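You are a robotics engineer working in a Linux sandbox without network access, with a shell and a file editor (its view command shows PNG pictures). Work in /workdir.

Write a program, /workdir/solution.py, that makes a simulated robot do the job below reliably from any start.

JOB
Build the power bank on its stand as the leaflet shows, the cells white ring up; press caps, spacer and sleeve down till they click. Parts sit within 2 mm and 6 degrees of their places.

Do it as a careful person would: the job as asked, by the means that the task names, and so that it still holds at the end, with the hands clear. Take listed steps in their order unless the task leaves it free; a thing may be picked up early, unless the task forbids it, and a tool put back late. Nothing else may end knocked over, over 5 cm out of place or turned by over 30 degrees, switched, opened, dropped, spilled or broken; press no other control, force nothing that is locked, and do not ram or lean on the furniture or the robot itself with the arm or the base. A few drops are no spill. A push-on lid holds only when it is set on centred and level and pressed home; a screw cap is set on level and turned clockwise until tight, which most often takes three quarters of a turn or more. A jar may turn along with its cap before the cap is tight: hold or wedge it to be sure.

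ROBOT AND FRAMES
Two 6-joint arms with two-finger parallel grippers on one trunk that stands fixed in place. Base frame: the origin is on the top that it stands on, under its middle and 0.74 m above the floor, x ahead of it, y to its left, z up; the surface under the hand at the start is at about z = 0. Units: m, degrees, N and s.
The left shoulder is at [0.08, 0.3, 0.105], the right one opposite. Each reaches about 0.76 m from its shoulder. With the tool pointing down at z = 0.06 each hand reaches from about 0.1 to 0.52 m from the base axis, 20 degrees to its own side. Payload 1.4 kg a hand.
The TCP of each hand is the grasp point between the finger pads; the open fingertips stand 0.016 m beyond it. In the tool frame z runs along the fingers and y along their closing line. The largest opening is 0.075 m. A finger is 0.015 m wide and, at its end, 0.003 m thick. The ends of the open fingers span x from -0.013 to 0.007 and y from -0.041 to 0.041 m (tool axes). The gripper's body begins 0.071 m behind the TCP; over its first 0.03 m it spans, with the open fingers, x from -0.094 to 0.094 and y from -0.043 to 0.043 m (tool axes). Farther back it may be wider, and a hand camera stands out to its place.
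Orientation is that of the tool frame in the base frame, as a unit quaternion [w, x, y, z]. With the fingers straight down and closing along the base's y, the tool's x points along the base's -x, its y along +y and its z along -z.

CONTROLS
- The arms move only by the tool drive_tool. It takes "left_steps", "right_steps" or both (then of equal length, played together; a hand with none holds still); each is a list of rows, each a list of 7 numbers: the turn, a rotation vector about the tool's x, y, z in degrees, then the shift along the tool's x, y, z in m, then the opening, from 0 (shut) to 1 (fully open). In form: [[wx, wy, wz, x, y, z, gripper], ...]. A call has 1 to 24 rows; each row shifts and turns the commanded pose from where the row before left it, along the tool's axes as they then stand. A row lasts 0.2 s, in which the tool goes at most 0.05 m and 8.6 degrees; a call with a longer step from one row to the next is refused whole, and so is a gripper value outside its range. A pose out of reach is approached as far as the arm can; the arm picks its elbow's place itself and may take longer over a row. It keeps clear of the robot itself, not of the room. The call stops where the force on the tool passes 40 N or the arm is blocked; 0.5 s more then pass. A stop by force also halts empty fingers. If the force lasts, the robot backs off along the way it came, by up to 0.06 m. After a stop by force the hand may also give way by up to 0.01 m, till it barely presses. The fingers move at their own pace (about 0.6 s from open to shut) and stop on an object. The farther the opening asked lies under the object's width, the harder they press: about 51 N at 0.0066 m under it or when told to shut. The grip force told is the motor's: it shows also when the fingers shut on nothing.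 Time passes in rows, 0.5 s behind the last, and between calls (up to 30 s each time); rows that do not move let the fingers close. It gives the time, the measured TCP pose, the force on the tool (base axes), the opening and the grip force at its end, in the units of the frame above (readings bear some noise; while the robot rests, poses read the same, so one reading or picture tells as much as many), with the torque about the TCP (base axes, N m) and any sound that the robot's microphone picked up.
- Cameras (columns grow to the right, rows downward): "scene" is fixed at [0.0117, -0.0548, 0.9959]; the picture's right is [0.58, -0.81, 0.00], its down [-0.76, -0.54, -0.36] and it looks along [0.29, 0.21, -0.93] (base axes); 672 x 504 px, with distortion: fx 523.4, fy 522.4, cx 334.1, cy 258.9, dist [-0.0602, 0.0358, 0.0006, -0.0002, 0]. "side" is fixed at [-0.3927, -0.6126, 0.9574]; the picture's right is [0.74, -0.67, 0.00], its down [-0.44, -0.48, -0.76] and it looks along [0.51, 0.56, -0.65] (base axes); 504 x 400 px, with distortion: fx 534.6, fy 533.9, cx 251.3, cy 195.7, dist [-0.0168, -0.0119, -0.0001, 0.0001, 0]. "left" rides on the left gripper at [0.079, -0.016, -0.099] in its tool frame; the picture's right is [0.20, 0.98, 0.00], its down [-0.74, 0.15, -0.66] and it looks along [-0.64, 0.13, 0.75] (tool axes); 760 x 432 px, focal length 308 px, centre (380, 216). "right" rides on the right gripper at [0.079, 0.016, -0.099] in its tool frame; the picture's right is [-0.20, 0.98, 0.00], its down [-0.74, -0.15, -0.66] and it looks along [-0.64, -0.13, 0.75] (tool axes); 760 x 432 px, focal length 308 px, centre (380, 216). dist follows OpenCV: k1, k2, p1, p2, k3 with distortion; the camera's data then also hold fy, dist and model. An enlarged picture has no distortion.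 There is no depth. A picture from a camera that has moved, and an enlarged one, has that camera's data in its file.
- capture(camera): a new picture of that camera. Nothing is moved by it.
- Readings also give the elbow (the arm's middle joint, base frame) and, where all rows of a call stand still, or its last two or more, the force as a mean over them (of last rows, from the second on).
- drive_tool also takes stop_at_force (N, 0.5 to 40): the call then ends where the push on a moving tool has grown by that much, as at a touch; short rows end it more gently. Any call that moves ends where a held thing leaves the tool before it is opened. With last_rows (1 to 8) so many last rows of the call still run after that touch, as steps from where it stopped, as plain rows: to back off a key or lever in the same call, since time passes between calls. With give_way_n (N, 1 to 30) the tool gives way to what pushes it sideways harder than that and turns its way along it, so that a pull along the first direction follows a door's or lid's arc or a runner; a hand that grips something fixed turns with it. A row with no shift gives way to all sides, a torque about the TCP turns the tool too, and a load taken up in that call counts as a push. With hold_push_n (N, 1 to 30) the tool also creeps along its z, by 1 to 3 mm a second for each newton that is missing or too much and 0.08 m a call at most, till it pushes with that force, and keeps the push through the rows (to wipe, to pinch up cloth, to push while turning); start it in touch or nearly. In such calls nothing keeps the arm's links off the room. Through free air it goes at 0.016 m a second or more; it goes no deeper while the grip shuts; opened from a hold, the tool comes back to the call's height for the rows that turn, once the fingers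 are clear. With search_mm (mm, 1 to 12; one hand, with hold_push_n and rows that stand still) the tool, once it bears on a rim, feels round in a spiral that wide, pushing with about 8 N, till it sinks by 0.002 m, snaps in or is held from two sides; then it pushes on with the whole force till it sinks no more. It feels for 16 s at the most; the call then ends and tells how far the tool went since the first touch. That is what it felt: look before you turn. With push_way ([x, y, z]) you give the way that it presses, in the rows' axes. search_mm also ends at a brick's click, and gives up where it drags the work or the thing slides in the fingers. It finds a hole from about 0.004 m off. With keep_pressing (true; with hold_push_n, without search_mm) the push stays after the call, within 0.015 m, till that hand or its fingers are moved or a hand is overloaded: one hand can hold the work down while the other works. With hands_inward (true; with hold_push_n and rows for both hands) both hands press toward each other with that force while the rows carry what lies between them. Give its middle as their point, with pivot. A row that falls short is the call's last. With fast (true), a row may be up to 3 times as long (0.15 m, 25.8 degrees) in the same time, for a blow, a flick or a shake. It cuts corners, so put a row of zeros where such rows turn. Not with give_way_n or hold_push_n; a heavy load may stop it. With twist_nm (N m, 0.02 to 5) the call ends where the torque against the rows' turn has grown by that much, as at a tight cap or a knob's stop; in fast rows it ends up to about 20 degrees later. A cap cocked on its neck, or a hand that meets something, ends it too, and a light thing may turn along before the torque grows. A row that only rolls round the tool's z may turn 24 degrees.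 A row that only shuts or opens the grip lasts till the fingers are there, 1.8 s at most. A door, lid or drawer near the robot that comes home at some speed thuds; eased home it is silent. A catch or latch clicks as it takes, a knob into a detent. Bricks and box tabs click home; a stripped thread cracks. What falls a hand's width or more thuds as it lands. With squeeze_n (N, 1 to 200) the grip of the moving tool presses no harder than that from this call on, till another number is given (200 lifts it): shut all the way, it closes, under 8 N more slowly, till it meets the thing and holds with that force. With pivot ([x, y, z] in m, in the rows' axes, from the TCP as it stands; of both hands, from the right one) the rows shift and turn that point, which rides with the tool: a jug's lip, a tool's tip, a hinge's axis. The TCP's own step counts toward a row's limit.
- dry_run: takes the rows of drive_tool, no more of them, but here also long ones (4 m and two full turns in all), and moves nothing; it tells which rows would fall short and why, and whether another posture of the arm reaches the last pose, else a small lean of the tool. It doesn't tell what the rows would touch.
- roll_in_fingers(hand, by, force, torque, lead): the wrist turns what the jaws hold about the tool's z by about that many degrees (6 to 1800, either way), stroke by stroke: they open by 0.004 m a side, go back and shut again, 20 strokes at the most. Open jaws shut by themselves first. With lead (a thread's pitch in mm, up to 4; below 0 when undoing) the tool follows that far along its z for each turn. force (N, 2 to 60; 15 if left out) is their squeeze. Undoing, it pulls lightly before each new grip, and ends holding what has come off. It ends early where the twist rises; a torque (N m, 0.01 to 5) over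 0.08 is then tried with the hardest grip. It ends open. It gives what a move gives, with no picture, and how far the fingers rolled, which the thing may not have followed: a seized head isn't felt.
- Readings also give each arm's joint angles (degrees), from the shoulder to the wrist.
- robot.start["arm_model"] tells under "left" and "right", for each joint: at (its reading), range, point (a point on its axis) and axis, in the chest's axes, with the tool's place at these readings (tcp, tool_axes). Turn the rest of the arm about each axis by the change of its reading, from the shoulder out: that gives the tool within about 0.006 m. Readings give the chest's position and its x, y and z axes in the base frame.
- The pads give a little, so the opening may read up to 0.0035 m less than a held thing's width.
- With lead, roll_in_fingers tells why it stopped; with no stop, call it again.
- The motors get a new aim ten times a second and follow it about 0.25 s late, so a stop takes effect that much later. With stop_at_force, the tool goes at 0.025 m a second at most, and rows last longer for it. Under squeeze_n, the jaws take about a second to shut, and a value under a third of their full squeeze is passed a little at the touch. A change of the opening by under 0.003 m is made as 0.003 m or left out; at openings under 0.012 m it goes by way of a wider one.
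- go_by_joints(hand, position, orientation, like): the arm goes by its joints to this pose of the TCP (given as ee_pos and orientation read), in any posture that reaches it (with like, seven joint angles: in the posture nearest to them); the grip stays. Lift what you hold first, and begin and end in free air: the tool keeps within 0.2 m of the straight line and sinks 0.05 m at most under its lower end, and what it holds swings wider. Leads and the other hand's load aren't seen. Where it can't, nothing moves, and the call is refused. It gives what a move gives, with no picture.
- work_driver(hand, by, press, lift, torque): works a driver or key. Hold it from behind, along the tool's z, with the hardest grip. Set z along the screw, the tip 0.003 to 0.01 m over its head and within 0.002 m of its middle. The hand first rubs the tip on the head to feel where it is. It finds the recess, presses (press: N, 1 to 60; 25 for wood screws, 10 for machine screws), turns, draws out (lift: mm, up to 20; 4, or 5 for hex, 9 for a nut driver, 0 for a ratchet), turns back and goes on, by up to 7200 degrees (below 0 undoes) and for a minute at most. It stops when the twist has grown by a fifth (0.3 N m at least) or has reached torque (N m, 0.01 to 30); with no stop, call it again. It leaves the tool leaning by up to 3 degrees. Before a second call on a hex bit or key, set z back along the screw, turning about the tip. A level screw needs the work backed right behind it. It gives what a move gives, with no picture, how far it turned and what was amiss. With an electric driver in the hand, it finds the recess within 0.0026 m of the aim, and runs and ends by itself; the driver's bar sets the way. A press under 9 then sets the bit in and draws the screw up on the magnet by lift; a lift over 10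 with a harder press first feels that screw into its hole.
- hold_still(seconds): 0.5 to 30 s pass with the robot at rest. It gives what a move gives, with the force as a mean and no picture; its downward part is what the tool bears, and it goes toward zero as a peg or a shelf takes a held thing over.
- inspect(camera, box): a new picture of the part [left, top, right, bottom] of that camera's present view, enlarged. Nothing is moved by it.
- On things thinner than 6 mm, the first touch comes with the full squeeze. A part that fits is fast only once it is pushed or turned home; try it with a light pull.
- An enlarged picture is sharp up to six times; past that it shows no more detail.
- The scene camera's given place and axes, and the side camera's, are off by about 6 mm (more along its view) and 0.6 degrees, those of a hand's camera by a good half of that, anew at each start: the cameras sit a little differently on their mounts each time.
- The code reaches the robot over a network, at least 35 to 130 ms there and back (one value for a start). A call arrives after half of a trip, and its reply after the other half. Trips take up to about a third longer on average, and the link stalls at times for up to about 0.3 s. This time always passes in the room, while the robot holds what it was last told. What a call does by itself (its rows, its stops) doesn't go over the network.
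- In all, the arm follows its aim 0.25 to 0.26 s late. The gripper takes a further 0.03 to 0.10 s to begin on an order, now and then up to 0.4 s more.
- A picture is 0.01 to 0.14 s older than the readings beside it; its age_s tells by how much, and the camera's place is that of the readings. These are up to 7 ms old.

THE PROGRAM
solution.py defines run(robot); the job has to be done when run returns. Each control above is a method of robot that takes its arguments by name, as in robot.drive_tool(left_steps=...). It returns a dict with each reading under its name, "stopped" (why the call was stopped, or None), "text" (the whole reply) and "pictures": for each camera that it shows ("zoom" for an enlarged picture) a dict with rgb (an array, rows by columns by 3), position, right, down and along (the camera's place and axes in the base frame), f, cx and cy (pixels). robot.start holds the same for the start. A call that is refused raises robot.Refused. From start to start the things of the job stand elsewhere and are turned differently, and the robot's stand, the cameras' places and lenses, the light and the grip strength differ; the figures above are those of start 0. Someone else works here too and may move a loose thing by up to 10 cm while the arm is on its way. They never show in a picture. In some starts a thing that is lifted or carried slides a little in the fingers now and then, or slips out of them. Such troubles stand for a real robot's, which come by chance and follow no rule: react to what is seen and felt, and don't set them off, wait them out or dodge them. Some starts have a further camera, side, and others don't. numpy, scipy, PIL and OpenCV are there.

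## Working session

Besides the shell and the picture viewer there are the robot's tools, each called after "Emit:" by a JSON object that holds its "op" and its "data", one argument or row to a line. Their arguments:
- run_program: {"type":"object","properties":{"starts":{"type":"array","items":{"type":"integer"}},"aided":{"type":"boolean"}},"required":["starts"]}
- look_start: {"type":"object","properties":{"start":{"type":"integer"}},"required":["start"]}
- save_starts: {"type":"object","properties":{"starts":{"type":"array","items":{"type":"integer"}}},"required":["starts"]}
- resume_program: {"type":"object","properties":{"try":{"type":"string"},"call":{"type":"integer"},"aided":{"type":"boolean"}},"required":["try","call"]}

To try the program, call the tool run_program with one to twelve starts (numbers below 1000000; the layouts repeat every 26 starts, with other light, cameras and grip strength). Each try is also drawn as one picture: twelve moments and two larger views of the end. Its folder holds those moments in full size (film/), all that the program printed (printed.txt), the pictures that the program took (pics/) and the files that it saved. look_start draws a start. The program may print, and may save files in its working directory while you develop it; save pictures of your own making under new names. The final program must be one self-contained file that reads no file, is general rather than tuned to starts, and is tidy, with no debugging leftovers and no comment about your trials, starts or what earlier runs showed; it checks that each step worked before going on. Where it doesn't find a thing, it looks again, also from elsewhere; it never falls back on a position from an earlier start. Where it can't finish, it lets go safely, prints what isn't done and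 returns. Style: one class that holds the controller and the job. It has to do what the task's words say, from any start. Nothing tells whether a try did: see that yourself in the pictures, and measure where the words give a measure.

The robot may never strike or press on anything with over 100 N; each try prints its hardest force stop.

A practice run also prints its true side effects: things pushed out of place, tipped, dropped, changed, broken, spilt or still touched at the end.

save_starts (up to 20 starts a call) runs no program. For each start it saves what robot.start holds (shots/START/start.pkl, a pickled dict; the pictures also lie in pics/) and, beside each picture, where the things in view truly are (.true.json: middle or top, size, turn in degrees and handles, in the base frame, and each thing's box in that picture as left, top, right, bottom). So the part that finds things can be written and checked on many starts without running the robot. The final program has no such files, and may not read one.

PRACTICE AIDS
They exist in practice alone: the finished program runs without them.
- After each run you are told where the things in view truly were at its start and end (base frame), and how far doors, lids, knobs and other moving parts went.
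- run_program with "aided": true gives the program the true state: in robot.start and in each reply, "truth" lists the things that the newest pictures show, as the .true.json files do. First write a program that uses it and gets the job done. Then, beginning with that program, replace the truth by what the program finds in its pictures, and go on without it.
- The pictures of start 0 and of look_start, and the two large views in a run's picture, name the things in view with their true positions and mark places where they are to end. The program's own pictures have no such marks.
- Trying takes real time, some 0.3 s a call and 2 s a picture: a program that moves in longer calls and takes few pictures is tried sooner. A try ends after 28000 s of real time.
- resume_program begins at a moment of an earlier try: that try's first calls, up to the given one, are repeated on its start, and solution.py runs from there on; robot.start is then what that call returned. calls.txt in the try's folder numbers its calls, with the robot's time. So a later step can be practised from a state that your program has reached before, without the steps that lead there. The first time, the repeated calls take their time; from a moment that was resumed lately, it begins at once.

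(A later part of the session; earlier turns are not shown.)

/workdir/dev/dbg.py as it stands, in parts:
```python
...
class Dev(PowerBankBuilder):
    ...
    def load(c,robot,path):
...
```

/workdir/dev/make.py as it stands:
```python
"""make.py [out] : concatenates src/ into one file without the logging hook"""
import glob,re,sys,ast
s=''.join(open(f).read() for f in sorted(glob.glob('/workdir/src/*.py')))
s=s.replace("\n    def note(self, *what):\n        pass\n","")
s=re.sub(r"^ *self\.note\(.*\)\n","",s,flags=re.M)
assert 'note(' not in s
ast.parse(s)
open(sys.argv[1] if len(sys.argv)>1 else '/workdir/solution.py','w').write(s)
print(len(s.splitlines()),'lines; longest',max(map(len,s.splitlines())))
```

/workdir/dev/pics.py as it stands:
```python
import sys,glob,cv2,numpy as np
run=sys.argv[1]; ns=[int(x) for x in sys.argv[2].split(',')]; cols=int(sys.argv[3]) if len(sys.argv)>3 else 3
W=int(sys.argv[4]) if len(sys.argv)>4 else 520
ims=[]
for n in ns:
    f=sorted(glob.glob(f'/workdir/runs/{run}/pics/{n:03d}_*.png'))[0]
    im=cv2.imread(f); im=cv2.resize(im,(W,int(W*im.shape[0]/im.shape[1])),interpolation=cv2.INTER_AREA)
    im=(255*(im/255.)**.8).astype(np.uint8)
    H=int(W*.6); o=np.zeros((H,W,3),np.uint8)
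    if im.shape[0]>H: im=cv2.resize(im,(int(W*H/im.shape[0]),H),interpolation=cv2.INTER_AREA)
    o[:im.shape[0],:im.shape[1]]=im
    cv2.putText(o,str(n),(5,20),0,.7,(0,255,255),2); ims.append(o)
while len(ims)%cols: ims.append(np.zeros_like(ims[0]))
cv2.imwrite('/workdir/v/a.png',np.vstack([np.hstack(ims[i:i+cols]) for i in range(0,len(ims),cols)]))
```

View /workdir/v/a.png

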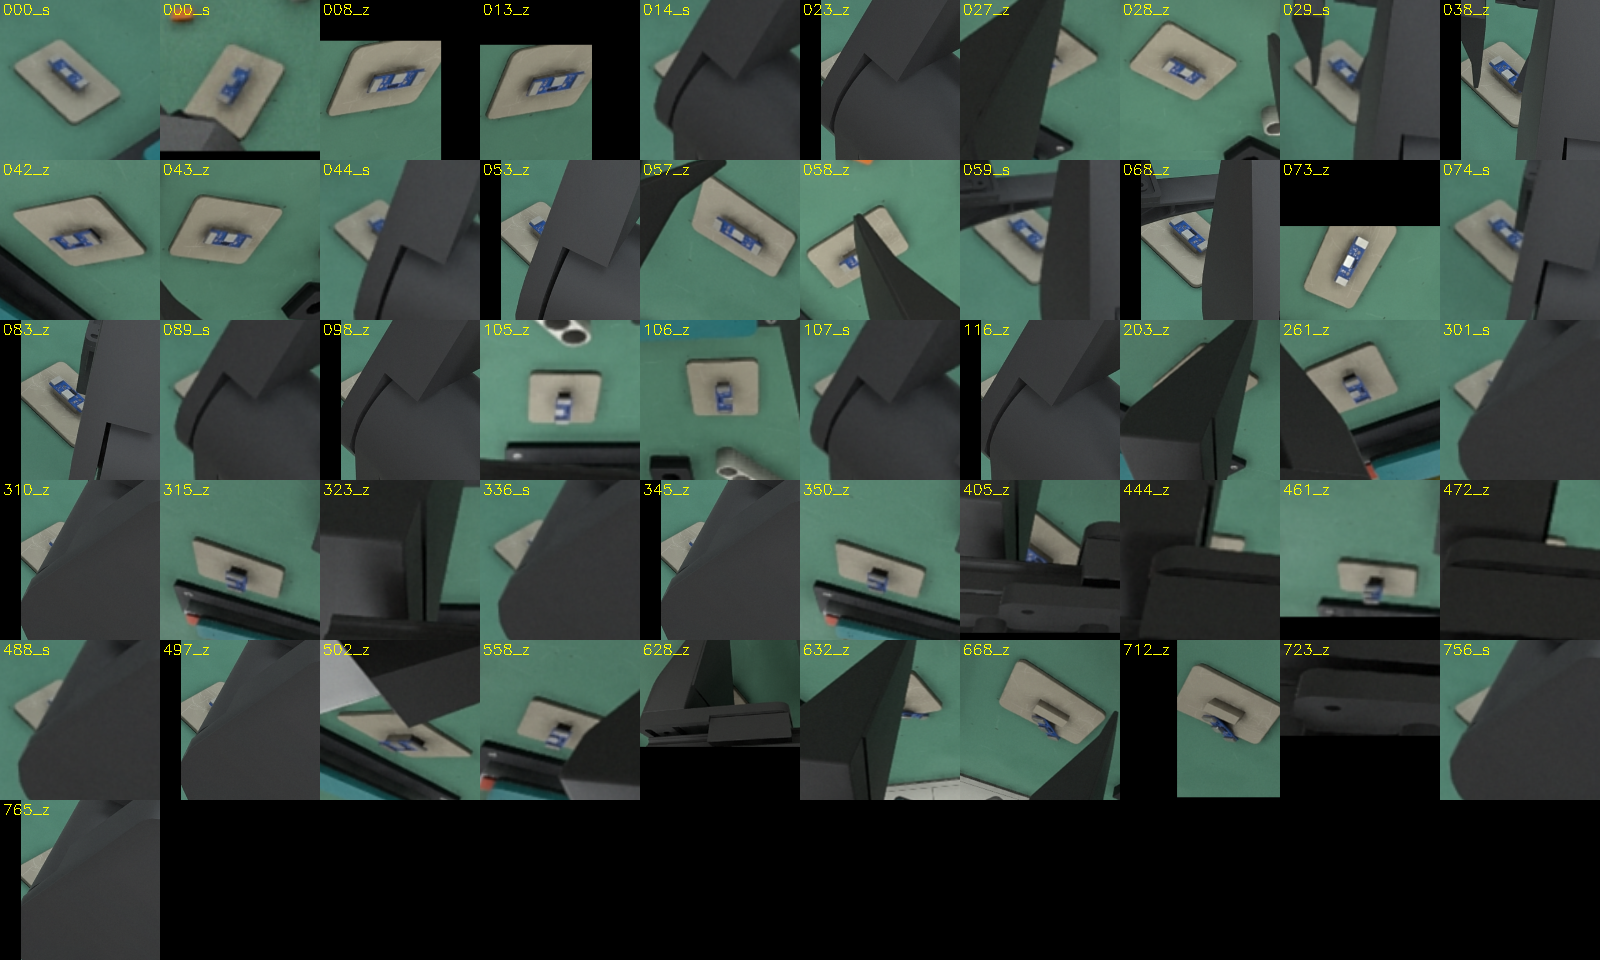

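```bash
cd /workdir; L=$(ls runs/069_start230/pics | grep png | cut -c1-3 | awk '$1>=605 && $1<=675' | tr '\n' ',' | sed 's/,$//'); echo $L; python3 dev/pics.py 069_start230 $L 5 380; python3 - <<'E'
import json,glob,numpy as np
for f in sorted(glob.glob('/workdir/runs/069_start230/pics/6*.json')):
    n=int(f.split('/')[-1][:3])
    if 605<=n<=675:
        j=json.load(open(f)); print(n,np.round(j['position'],3),np.round(j['along'],2),round(j['f']))
E
```

```text
619,623,628,632,634,641,642,645,647,650,654,657,668,670
619 [0.068 0.155 0.165] [ 0.13 -0.22 -0.97] 308
623 [0.22  0.073 0.17 ] [ 0.06 -0.25 -0.97] 451
628 [0.231 0.068 0.171] [-0.01 -0.21 -0.98] 308
632 [0.098 0.11  0.154] [ 0.7  -0.26 -0.67] 308
634 [0.099 0.108 0.125] [ 0.7  -0.26 -0.66] 551
641 [0.298 0.252 0.25 ] [-0.22  0.72 -0.66] 537
642 [0.298 0.252 0.25 ] [-0.22  0.72 -0.66] 308
645 [0.23  0.245 0.214] [-0.2   0.73 -0.66] 460
647 [0.229 0.244 0.218] [-0.17  0.74 -0.65] 460
650 [0.238 0.247 0.209] [-0.22  0.72 -0.66] 460
654 [0.239 0.247 0.234] [-0.22  0.72 -0.66] 519
657 [0.236 0.25  0.226] [-0.21  0.72 -0.66] 508
668 [ 0.136 -0.07   0.154] [ 0.54  0.52 -0.66] 308
670 [ 0.137 -0.069  0.127] [ 0.54  0.53 -0.65] 1230
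```

View /workdir/v/a.png

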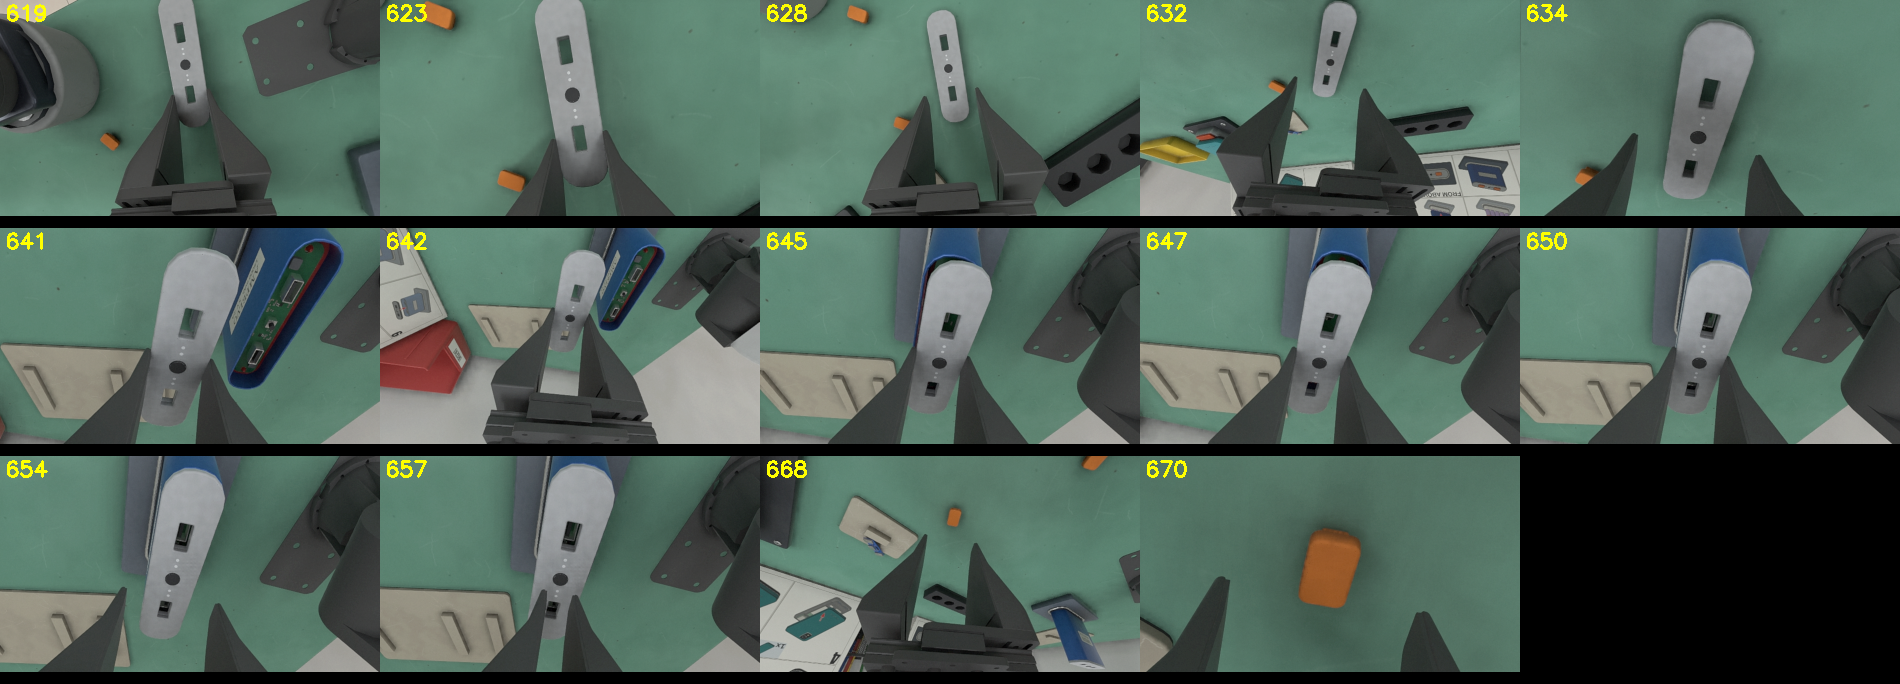

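```bash
cd /workdir; python3 - <<'E'
import sys,glob,json,cv2,numpy as np
P=np.array([0.289,-0.055,0.012]); ims=[]
for n in (13,57,106,261,350,461,502,558,632,668):
    f=glob.glob(f'runs/069_start230/pics/{n:03d}_*.json')[0]
    j=json.load(open(f)); im=cv2.imread(f[:-4]+'png')
    # rectify onto plane z=.016
    g=np.stack(np.meshgrid(np.linspace(.06,-.06,320),np.linspace(.06,-.06,320)),-1)
    W=np.stack([P[0]+g[...,1],P[1]+g[...,0],np.full((320,320),.016)],-1)-np.array(j['position'])
    z=W@j['along']; u=j['cx']+j['f']*(W@j['right'])/z; v=j['cy']+j['f']*(W@j['down'])/z
    o=cv2.remap(im,u.astype(np.float32),v.astype(np.float32),cv2.INTER_CUBIC)
    cv2.putText(o,str(n)+' '+str(np.round(j['position'],2)),(2,14),0,.5,(0,255,255),1); ims.append(o)
cv2.imwrite('v/a.png',np.vstack([np.hstack(ims[:5]),np.hstack(ims[5:])]))
E
grep -n "" runs/069_start230/calls.txt | sed -n 596,634p | cut -d: -f2 | tr '\n' ';'
```

```text
596 909.1 s drive_tool;597 909.3 s inspect;598 912.9 s drive_tool;599 913.0 s inspect;600 915.3 s drive_tool;601 916.1 s drive_tool;602 916.2 s inspect;603 917.4 s drive_tool;604 918.4 s drive_tool;605 920.2 s drive_tool;606 920.3 s inspect;607 923.4 s drive_tool;608 924.8 s drive_tool;609 924.9 s inspect;610 926.7 s drive_tool;611 928.5 s drive_tool;612 929.5 s drive_tool;613 930.5 s drive_tool;614 931.6 s drive_tool;615 932.6 s drive_tool;616 933.8 s drive_tool;617 935.6 s drive_tool;618 936.6 s drive_tool;619 940.8 s drive_tool;620 940.9 s inspect;621 942.5 s drive_tool;622 942.6 s inspect;623 944.7 s drive_tool;624 947.9 s drive_tool;625 951.2 s drive_tool;626 954.4 s drive_tool;627 957.6 s drive_tool;628 960.8 s drive_tool;629 963.8 s drive_tool;630 965.6 s drive_tool;631 970.7 s drive_tool;632 970.8 s inspect;633 971.0 s inspect;634 977.0 s drive_tool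;
```

View /workdir/v/a.png

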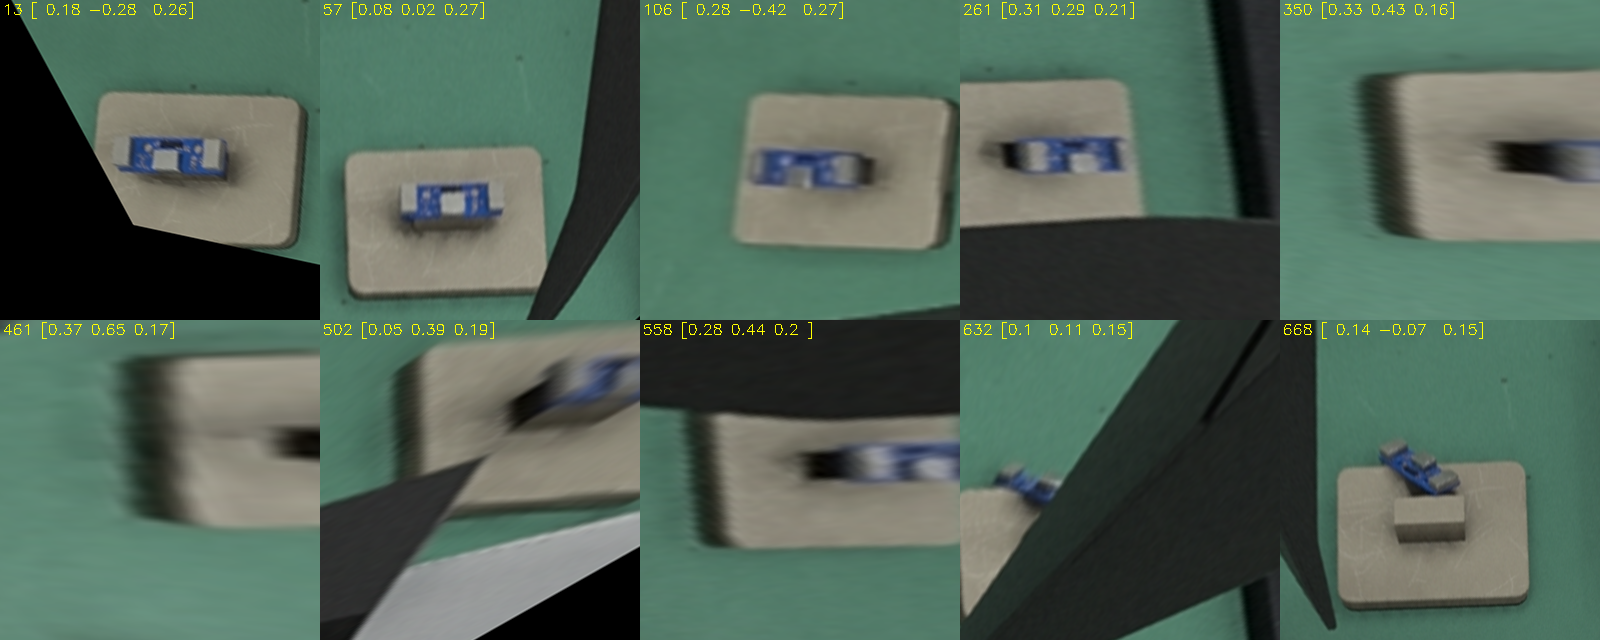

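```bash
cd /workdir; L=$(ls runs/069_start230/pics | grep png | cut -c1-3 | awk '$1>=552 && $1<=632' | tr '\n' ',' | sed 's/,$//'); echo $L; python3 dev/pics.py 069_start230 $L 6 320; python3 - <<'E'
import json,glob,numpy as np
for f in sorted(glob.glob('/workdir/runs/069_start230/pics/[56]*.json')):
    n=int(f.split('/')[-1][:3])
    if 552<=n<=632:
        j=json.load(open(f)); print(n,np.round(j['position'],3),np.round(j['along'],2),round(j['f']))
E
```

```text
555,558,560,567,568,570,572,575,589,592,619,623,628,632
555 [0.389 0.359 0.239] [-0.35  0.28 -0.89] 308
558 [0.278 0.441 0.196] [ 0.49 -0.61 -0.62] 308
560 [0.278 0.444 0.195] [ 0.5  -0.61 -0.62] 497
567 [0.3   0.25  0.253] [-0.22  0.73 -0.65] 353
568 [0.3   0.25  0.253] [-0.22  0.73 -0.65] 308
570 [0.234 0.244 0.22 ] [-0.19  0.74 -0.64] 344
572 [0.23  0.243 0.223] [-0.18  0.75 -0.63] 342
575 [0.242 0.247 0.209] [-0.25  0.73 -0.64] 350
589 [0.071 0.161 0.19 ] [ 0.14 -0.23 -0.96] 308
592 [0.069 0.154 0.162] [ 0.14 -0.23 -0.96] 473
619 [0.068 0.155 0.165] [ 0.13 -0.22 -0.97] 308
623 [0.22  0.073 0.17 ] [ 0.06 -0.25 -0.97] 451
628 [0.231 0.068 0.171] [-0.01 -0.21 -0.98] 308
632 [0.098 0.11  0.154] [ 0.7  -0.26 -0.67] 308
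```

View /workdir/v/a.png

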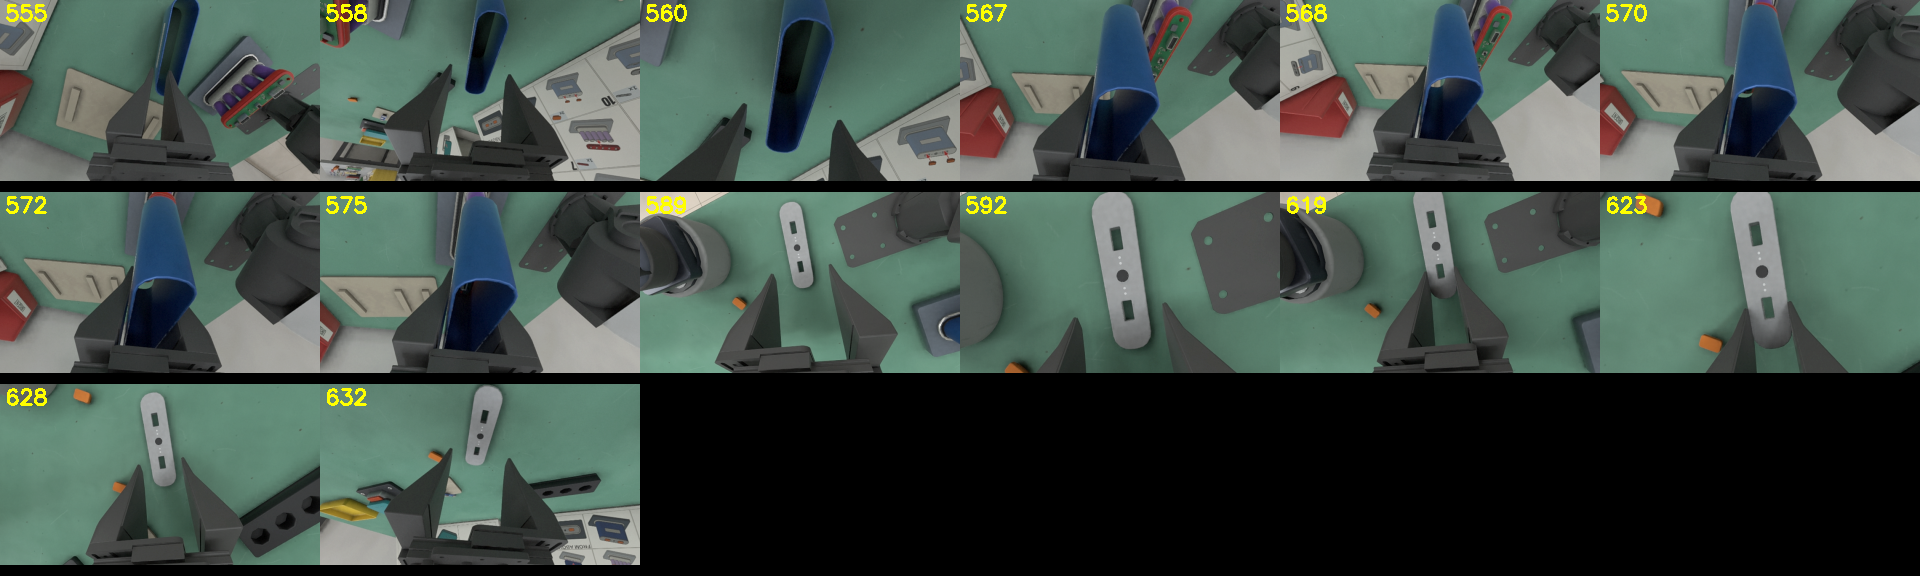

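```bash
cd /workdir; export OMP_NUM_THREADS=1; sed -n 725,813p src/g_class.py; grep -n "" runs/069_start230/calls.txt | sed -n 530,596p | cut -d: -f2 | sed 's/drive_tool/d/;s/ s / /' | tr '\n' ';'
```

```text
        return q.clip(low, high) - error

    def stance(self, hand, outward, roll=0, radius=0.2, lean=3):
        """The folded arm, its hand over everything on the table, swung outward and with its wrist rolled."""
        side = np.sign(hand.base[1])
        X = flat(*hand.base, side * outward) @ shift(radius, 0, 0.165) @ turn(EY, -lean * DEG) @ DOWN
        return inverse(hand.base, X) - side * roll * np.eye(6)[5]

    def room(self):
        if self.field is None:
            self.field = distance_field(self.heights, self.bins)
        return self.field

    def clearance(self, hand, q, near=(), width=None):
        """The room that the arm has to spare in each posture. The fingers may touch the near things. With
        a width, it is that of the empty hand, so wide open, when the other arm is out of the way."""
        q, carried = np.nan_to_num(q), hand_balls(hand, width or max(hand.opening, self.width(hand)))
        if hand.held and not width:
            carried = np.vstack([carried, load_balls(hand.held.pose, hand.held.shape)])
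        centres, radii, spare = arm_balls(hand.base, q + hand.error.sum(0), carried)
        gaps = np.minimum(room_distance(self.room(), centres) + 0.005, centres[..., 2] + 0.01 * (radii < 0.004))
        for X, radius, height in FIXTURES:
            own = (np.arange(len(radii)) >= len(carried)) & np.allclose(X[:3, 3], hand.base)
            apart = prism_distance(X, (radius, radius, height), radius, centres)
            gaps = np.minimum(gaps, apart - np.minimum(radii, 0.015) + own)
        for thing in self.found() + self.ribs:
            if all(thing is not h.held for h in self.hands):
                exempt = (radii < 0.015) * any(thing is t for t in near)
                topples = thing.kind == 'cell' and thing.parent is None and abs(thing.pose[2, 2]) > 0.7
                gaps = np.minimum(gaps, self.distance(thing, centres) + exempt - 3 * MM * topples)
        if not width:
            mate = self.mate(hand)
            for centre, radius, _ in zip(*arm_balls(mate.base, mate.read + mate.error.sum(0), ROUGH_HAND)):
                gaps = np.minimum(gaps, np.linalg.norm(centres - centre, axis=-1) - radius - 0.02)
        return np.minimum((gaps - radii - spare).min(-1), body_room(hand, q + hand.sag) - self.caution)

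    def mate(self, hand):
        return self.hands[hand is self.hands[0]]

    def route(self, hand, goal):
        """Stops on a clear way to the goal: lifted and drawn in as far as the things on the way demand."""
        def lifted(q):
            X = forward(hand.base, q + hand.error.sum(0))
            inward = unit((hand.base - X[:3, 3]) * [1, 1, 0])
            room = max(np.linalg.norm(X[:2, 3] - hand.base[:2]) - 0.2, -0.1)
            stops = [self.posture(hand, frame(p=EZ * up + inward * min(back, room)) @ X)
                     for up in (0.03, 0.06, 0.1, 0.15, 0.2) for back in (0, 0.06, 0.14, 0.3) if back < 2 * up]
            return [q] + [stop for stop in stops if abs(stop[0] - q[0]) < 50 * DEG]

        ends = np.array([hand.read, goal])
        poses, slim = forward(hand.base, ends), np.minimum(self.clearance(hand, ends), 0.02)

        def spare(a, b):
            q = np.linspace(a, b, int(np.abs(b - a).max() / (4 * DEG)) + 3)
            away = np.linalg.norm((forward(hand.base, q)[:, None] - poses) * [0.05, 0.05, 0.05, 1], axis=(2, 3))
            wanted = np.minimum(slim - 0.003 + 0.12 * away, 0.022).min(1)
            return min((self.clearance(hand, q) - wanted).min(), 0)

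        def length(a, b):
            return np.abs((b - a) * [2, 3, 2, 1, 1, 0.7]).max() + 0.1 * (a is not b)

        starts, finishes = ([(q, spare(end, q) if k else 0) for k, q in enumerate(lifted(end))] for end in ends)
        ways = sorted(itertools.product(starts, finishes), key=lambda w: (
            length(starts[0][0], w[0][0]) + length(w[0][0], w[1][0]) + length(w[1][0], finishes[0][0])))
        best, stops = -np.inf, None
        for (a, room_a), (b, room_b) in ways:
            if min(room_a, room_b) > best and (room := min(room_a, room_b, spare(a, b))) > best:
                best, stops = room, [a, b, goal]
            if best == 0:
                break
        self.note('route', hand, best, stops)
        return [q for q, before in zip(stops, [hand.read] + stops) if np.abs(q - before).max() > 1e-9], best

    def travel(self, hand, goal):
        if not hand.anchored and self.clearance(hand, hand.read) > 0.008:
            self.anchor(hand)
        stops, room = self.route(hand, goal)
        if room < -0.015:
            raise Trouble(f'the {hand.name} arm has no clear way')
        if stops:
            self.move(hand, stops, 0.3 if room < -0.004 else 0.8 if hand.held else 1.0)

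    def park(self, hand, outward=60, roll=0):
        """Folds the arm and swings it outward by so many degrees, or as near to that as there is room."""
        stances = np.array([self.stance(hand, a * DEG, roll * DEG) for a in np.linspace(outward, 0, 5)])
        best = stances[np.minimum(self.clearance(hand, stances, width=OPEN), 0.03).argmax()]
        if np.abs(best - hand.read).max() > 3 * DEG:
            self.travel(hand, best)

530 805.1 inspect;531 810.6 d;532 811.4 d;533 812.4 d;534 813.4 d;535 814.4 d;536 815.6 d;537 816.6 d;538 819.8 d;539 822.7 d;540 828.3 d;541 828.4 dry_run;542 830.5 d;543 830.5 inspect;544 830.8 dry_run;545 832.2 d;546 832.3 inspect;547 832.6 dry_run;548 834.4 d;549 834.5 dry_run;550 835.9 d;551 836.0 dry_run;552 837.8 d;553 837.9 dry_run;554 841.1 d;555 841.2 dry_run;556 844.4 d;557 844.5 dry_run;558 846.0 d;559 846.0 dry_run;560 847.9 d;561 848.0 dry_run;562 851.2 d;563 851.2 dry_run;564 852.6 d;565 852.8 dry_run;566 854.5 d;567 854.7 dry_run;568 857.9 d;569 858.0 dry_run;570 860.8 d;571 860.9 dry_run;572 862.7 d;573 862.8 inspect;574 863.5 dry_run;575 865.9 d;576 866.0 inspect;577 867.9 d;578 869.9 d;579 870.9 d;580 872.7 d;581 872.8 inspect;582 878.5 d;583 879.3 d;584 883.8 d;585 883.9 inspect;586 885.6 d;587 885.7 inspect;588 887.8 d;589 891.0 d;590 893.8 d;591 895.6 d;592 901.5 d;593 903.9 d;594 904.0 inspect;595 904.4 inspect;596 909.1 d;
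```

```bash
cd /workdir; cat src/e_room.py
```

```text
# ---------------------------------------------------------------- the room

GRID = 6 * MM
LEVELS = np.arange(0, 0.34, 0.01)
COLUMNS = np.stack(np.meshgrid(*(np.arange(a, b, GRID) for a, b in BENCH.T), indexing='ij'), -1)
FEET = np.dstack([COLUMNS, np.zeros(COLUMNS.shape[:2])])
FIXTURES = [(shift(), 0.05, 0.03), (shift(), 0.025, 1.0)] + [(frame(p=base), 0.04, 0.15) for base in BASES.values()]
BASE_BOX, UPPER_ARM_RADIUS, POLE_CONE = np.array([0.041, 0.116, 0.057]), 0.053, (0.068, 0.36)
# Each ball on the arm is a blend of the five points of the chain, and has a radius.
ARM_BALLS = np.array([(0.45, 0.55, 0, 0, 0, 0.04), (0, 1, 0, 0, 0, 0.05), (0, 0.75, 0.25, 0, 0, 0.04),
                      (0, 0.5, 0.5, 0, 0, 0.04), (0, 0.25, 0.75, 0, 0, 0.04), (0, 0, 1, 0, 0, 0.045),
                      (0, 0, 0, 0, 1, 0.048)])
ROUGH_HAND = np.array([(0, 0, -10, 45, 0), (-15, 0, -60, 55, 0), (-65, 0, -60, 55, 0), (65, 0, -95, 35, 0),
                       (-44, 0, -125, 35, 0), (-44, 0, -185, 42, 0)]) * MM
HAND_CORNERS = np.array([(x, y, z) for x, w, z in ((97, 25, -88), (-95, 45, -45), (7, 45, -55), (-80, 20, -200))
                         for y in (-w, w)]) * MM


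def free_heights(view, eye, ground):
    """For each column of the bench, the lowest level through which the view sees bare ground."""
    to_camera = inv(eye)
    feet = apply(to_camera, FEET).astype(np.float32)
    heights = np.full(COLUMNS.shape[:2], np.inf)
    for z in LEVELS[LEVELS < eye[2, 3] - 0.03][::-1]:
        heights[lookup(view, ground, feet + (z * to_camera[:3, 2]).astype(np.float32))] = z
    return heights


def solid(mask):
    """The broad patches of a mask of the bench, each filled to its convex hull."""
    mask = binary_opening(binary_closing(mask, np.ones((7, 7))), np.ones((7, 7))).astype(np.uint8)
    for contour in cv2.findContours(mask, cv2.RETR_EXTERNAL, cv2.CHAIN_APPROX_SIMPLE)[0]:
        cv2.fillConvexPoly(mask, cv2.convexHull(contour), 1)
    return mask > 0


def distance_field(heights, bins):
    """Distances to whatever stands on the bench. What no view looks through is taken to lean back
    like the leaflets, unless it is at a bin or the table shows behind it; a row with no table in it is a wall."""
    heights = heights.copy()
    x, y = COLUMNS[..., 0], COLUMNS[..., 1]
    bare = heights == 0
    far_edge = np.where(bare, x, -np.inf).max(0)
    behind = np.maximum(x - np.maximum(grey_opening(far_edge, 25), 0.42), 0)
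    upright = (x < far_edge) & (x >= 0.4) | grown(bins, 0.06 / GRID)
    heights = np.minimum(heights, np.maximum(0.03 + 2.2 * behind, np.where(upright, 0.13, 0.06 * (x < 0.4))))
    heights[bins] = 0.13
    heights[(x < 0) | (np.min([np.hypot(*(COLUMNS - X[:2, 3]).T).T for X, _, _ in FIXTURES], 0) < 0.1)] = 0
    heights[y > y[:, bare.sum(0) > 10].max() - GRID] = np.inf
    across = np.stack([cv2.distanceTransform((heights <= z).astype(np.uint8), cv2.DIST_L2, 5) for z in LEVELS], -1)
    across = np.minimum(across, 100) * GRID
    return np.stack([np.hypot(across, np.maximum(z - LEVELS - 0.005, 0)).min(-1) for z in LEVELS], -1) - np.maximum(
        heights[..., None].clip(0, 1) - LEVELS, 0) / 3


def room_distance(field, points):
    where = np.concatenate([(points[..., :2] - BENCH[0]) / GRID, points[..., 2:] / LEVELS[1]], -1)
    return map_coordinates(field, np.moveaxis(where, -1, 0), order=1, mode='nearest')


def prism_distance(X, high, radius, points):
    """Signed distance of points from an upright prism with rounded corners that stands with its middle at pose X."""
    p = apply(inv(X), points)
    a, b = np.abs(p[..., 0]) - high[0] + radius, np.abs(p[..., 1]) - high[1] + radius
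    side = np.hypot(np.maximum(a, 0), np.maximum(b, 0)) + np.minimum(np.maximum(a, b), 0) - radius
    up = np.abs(p[..., 2] - high[2] / 2) - high[2] / 2
    return np.hypot(np.maximum(side, 0), np.maximum(up, 0)) + np.minimum(np.maximum(side, up), 0)


def hand_balls(hand, width):
    """Balls (x, y, z, radius, room to spare) on the gripper and the way of its fingers, in the tool's axes."""
    rows = (((-3, 4), 1.4, 14.5, 1.5, 0), ((-11, -3, 5), 2, 6, 2, 0), ((-18, -7, 4), 3, -3, 3, 0),
            ((-29, -14, 1), 6, -16, 6, 1), ((-45, -24, -3), 11, -32, 11, 3), ((-80, -45, -8), 14, -50, 14, 4))
    finger = np.array([(x, *rest) for xs, *rest in rows for x in xs]) * MM
    body = [(x, y, -64, 18, 5) for x in (-77, -44, -11) for y in (-27, 0, 27)]
    body += [(-29, 0, -16, 6, 1), (-45, 0, -32, 11, 3), (-80, 0, -50, 14, 4),
             (79, -16 * np.sign(hand.base[1]), -99, 20, 5), (50, 0, -90, 16, 5), (20, 0, -85, 16, 5),
             (-44, 0, -100, 30, 6), (-44, 0, -135, 30, 6), (-44, 0, -166, 36, 8), (-44, 0, -200, 36, 8)]
    finger[:, 1] += width / 2
    return np.vstack([finger, finger * [1, -1, 1, 1, 1], np.array(body) * MM])


def placed(X, balls):
    """The centres of the balls for arrays of tool poses."""
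    return balls[:, :3] @ np.swapaxes(X[..., :3, :3], -1, -2) + X[..., None, :3, 3]


def mount_distance(points):
    """Signed distance of points from the zones round the bases and the pole that the robot keeps its hands out of."""
    over = np.array([np.abs(points - base) - BASE_BOX for base in BASES.values()])
    boxes = np.linalg.norm(np.maximum(over, 0), axis=-1) + np.minimum(over.max(-1), 0)
    cone = np.hypot(points[..., 0], points[..., 1]) - POLE_CONE[0] + POLE_CONE[1] * points[..., 2]
    return np.minimum(boxes.min(0), cone)


def body_room(hand, q):
    """How far the commanded postures keep the open hand from where the robot stops it for its own body's sake."""
    balls = hand_balls(hand, OPEN)
    X, joints = chain(hand.base, q)
    p, shoulder, arm = placed(X, balls), joints[..., :1, :], joints[..., 1:2, :] - joints[..., :1, :]
    along = np.clip(np.sum((p - shoulder) * arm, -1, keepdims=True) / UPPER_ARM ** 2, 0, 1)
    gap = np.linalg.norm(p - shoulder - along * arm, axis=-1) - UPPER_ARM_RADIUS
    return (np.minimum(gap, mount_distance(p)) - balls[:, 3]).min(-1)


def load_balls(X, shape):
    """Balls on the surface of a held thing."""
    counts = np.ceil((shape.high - shape.low) / 0.028).astype(int) + 1
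    r = 2 * MM
    points = list(itertools.product(*(np.linspace(a + r, b - r, n) for a, b, n in zip(shape.low, shape.high, counts))))
    return np.c_[apply(X, points), np.full(len(points), r), np.zeros(len(points))]


def arm_balls(base, q, carried):
    """Centres, radii and wanted spare room of the balls that the tool carries and of those on the arm."""
    X, joints = chain(base, q)
    return (np.concatenate([placed(X, carried), ARM_BALLS[:, :5] @ joints], -2), np.r_[carried[:, 3], ARM_BALLS[:, 5]],
            np.r_[carried[:, 4], np.full(len(ARM_BALLS), 0.01)])
```

```bash
cd /workdir; cat > dev/sol_peek.py <<'E'
def run(robot):
    s = robot.hold_still(seconds=0.5)
    print([l for l in s['text'].split('\n') if 'ee_pos' in l or 'angles' in l or 'clock' in l])
E
cp dev/sol_peek.py solution.py
```

```text
(no output)
```

Emit:
{"op": "resume_program", "data": {
  "try": "069_start230",
  "call": 581
}}

```text
start 230: the program ran to its end; ended at 874 s after 1 calls; force stops 0; side effects: fix new was pushed out of place; picture: runs/074_start230/film.png
truly, at the start (base frame, m): steel assembly stand middle [0.206, 0.341, 0.009], turned 94.0 degrees; copper contact plate middle [0.3, 0.552, 0.015], turned -76.0 degrees; purple round cell middle [0.312, 0.286, 0.033], turned -157.0 degrees; purple round cell middle [0.484, 0.066, 0.033], turned 85.0 degrees; purple round cell middle [0.26, 0.212, 0.033], turned -64.0 degrees; purple round cell middle [0.418, 0.43, 0.033], turned -82.0 degrees; purple round cell middle [0.431, 0.266, 0.033], turned 24.0 degrees; red cell bridge middle [0.075, 0.55, 0.008], turned 67.0 degrees; green charger board middle [0.408, 0.578, 0.018], turned -76.0 degrees; black foot cap middle [0.245, 0.539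, 0.018], turned -76.0 degrees; white cell spacer middle [0.266, 0.096, 0.011], turned -53.0 degrees; blue metal sleeve middle [0.348, 0.381, 0.015], turned -90.0 degrees; grey top cap middle [0.042, 0.145, 0.004], turned -10.0 degrees; orange dust cap middle [0.087, 0.031, 0.005], turned 30.0 degrees; orange dust cap middle [0.204, -0.008, 0.005], turned -148.0 degrees; teal phone back middle [0.324, -0.19, 0.031], turned -90.0 degrees
truly, at the end (base frame, m): steel assembly stand middle [0.206, 0.341, 0.009], turned 94.0 degrees; copper contact plate middle [0.206, 0.341, 0.021], turned -86.0 degrees; purple round cell middle [0.203, 0.383, 0.055], turned -65.0 degrees; purple round cell middle [0.208, 0.32, 0.055], turned 140.0 degrees; purple round cell middle [0.205, 0.362, 0.055], turned 168.0 degrees; purple round cell middle [0.209, 0.299, 0.055], turned -115.0 degrees; purple round cell middle [0.206, 0.341, 0.055], turned 151.0 degrees; red cell bridge middle [0.206, 0.341, 0.087], turned -86.0 degrees; green charger board middle [0.206, 0.341, 0.095], turned -86.0 degrees; black foot cap middle [0.206, 0.341, 0.019], turned -86.0 degrees; white cell spacer middle [0.206, 0.341, 0.032], turned 94.0 degrees; blue metal sleeve middle [0.206, 0.341, 0.062], turned 94.0 degrees; grey top cap middle [0.19, 0.068, 0.004], turned -30.0 degrees; orange dust cap middle [0.087, 0.031, 0.005], turned 30.0 degrees; orange dust cap middle [0.204, -0.008, 0.005], turned -148.0 degrees; small parts board middle [0.288, -0.057, 0.007], turned -90.0 degrees
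['clock: 873.9', 'left_ee_pos: [0.1616, 0.4764, 0.1675]', 'left_joint angles: [-60.5, -8.3, 0.0, 102.0, 82.2, 89.4, -0.4]', 'right_ee_pos: [0.2277, 0.0447, 0.0458]', 'right_joint angles: [45.0, 36.7, 0.0, 87.0, 68.4, 57.5, 73.5]']
```

```bash
cd /workdir; python3 dev/make.py
```

```text
2731 lines; longest 120
```

```bash
cd /workdir; export OMP_NUM_THREADS=1; cmp solution.py dev/cand_069.py && echo restored; grep -n "def joints" -A6 src/g_class.py; grep -n "heights\|cards" src/*.py | grep -v e_room | cut -c1-170; ls -d runs/0[56]*_start{48,74,100,126,152,178,204} 2>/dev/null; ls runs/068_start178 | grep state | tr '\n' ' '
```

```text
restored
569:    def joints(self, name):
570-        angles = np.array(self.reading[name + '_joint angles'])[[0, 1, 3, 4, 5, 6]]
571-        return (angles - [0, 0, 90, 0, 90, 0]) * SIGNS[name] * DEG
572-
573-    def width(self, hand):
574-        return self.reading[hand.name + '_width']
575-
src/d_vision.py:286:    heights = (0.8 * high[2], 0.45 * high[2]) if high[2] > 0.04 else (high[2],)
src/d_vision.py:298:    spots = np.rint((eye[:2, 3] + way[:, :2] * (heights[0] - eye[2, 3]) / way[:, 2:]) / pitch)
src/d_vision.py:304:    within = np.vstack([np.c_[square * size, np.full(len(square), z)] for z in heights])
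src/d_vision.py:386:        heights = region[0, 2] + np.ptp(region[:, 2]) * dice.random((len(way), 1)) ** 2
src/d_vision.py:387:        spots = eye[:3, 3] + way * (heights - eye[2, 3]) / way[:, 2:]
src/f_job.py:18:    """Grips on a part that rests rolled about its length: how wide it is there, the fingertips' heights and
src/g_class.py:19:        self.heights = np.full(COLUMNS.shape[:2], np.inf)
src/g_class.py:20:        self.cards, self.bins = np.zeros((2, *COLUMNS.shape[:2]), bool)
src/g_class.py:130:        share = np.average(self.cards, weights=np.exp(-np.linalg.norm(FEET - under, axis=2) / 0.004))
src/g_class.py:324:        self.heights = np.minimum(self.heights, free_heights(coarse, eye, ground > 0))
src/g_class.py:326:            self.cards |= lookup(coarse, coloured(coarse, 'card'), apply(inv(eye), FEET))
src/g_class.py:330:            self.heights[under], self.bins[under] = 0, False
src/g_class.py:338:        self.cards, self.bins = solid(self.cards), solid(self.bins)
src/g_class.py:735:            self.field = distance_field(self.heights, self.bins)
src/h_plan.py:57:        bare = distance_transform_edt(~self.cards) * GRID
src/h_plan.py:158:        heights, middle = apply(X, thing.shape.corners)[:, 2] - floor, apply(X, thing.shape.middle) * [1, 1, 0]
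src/h_plan.py:159:        if heights.min() > 3 * MM or heights.max() > 0.03:
src/i_handle.py:68:        heights = height + min(2 * self.doubt(hand, thing), 0.03), height
src/i_handle.py:69:        q = np.array([self.posture(hand, frame(p=way * h) @ X) for h in heights for way in (upward(X), EZ)])
runs/053_start74
runs/055_start100
runs/056_start126
runs/060_start152
runs/061_start74
runs/062_start204
runs/068_start178
state_board1.pkl state_bridge1.pkl state_cell1.pkl state_cell2.pkl state_cell3.pkl state_cell4.pkl state_cell5.pkl state_dustcap1.pkl state_dustcap2.pkl state_footcap1.pkl state_plate1.pkl state_search108.pkl state_search36.pkl state_search64.pkl state_sleeve1.pkl state_spacer1.pkl state_survey.pkl state_topcap1.pkl 
```

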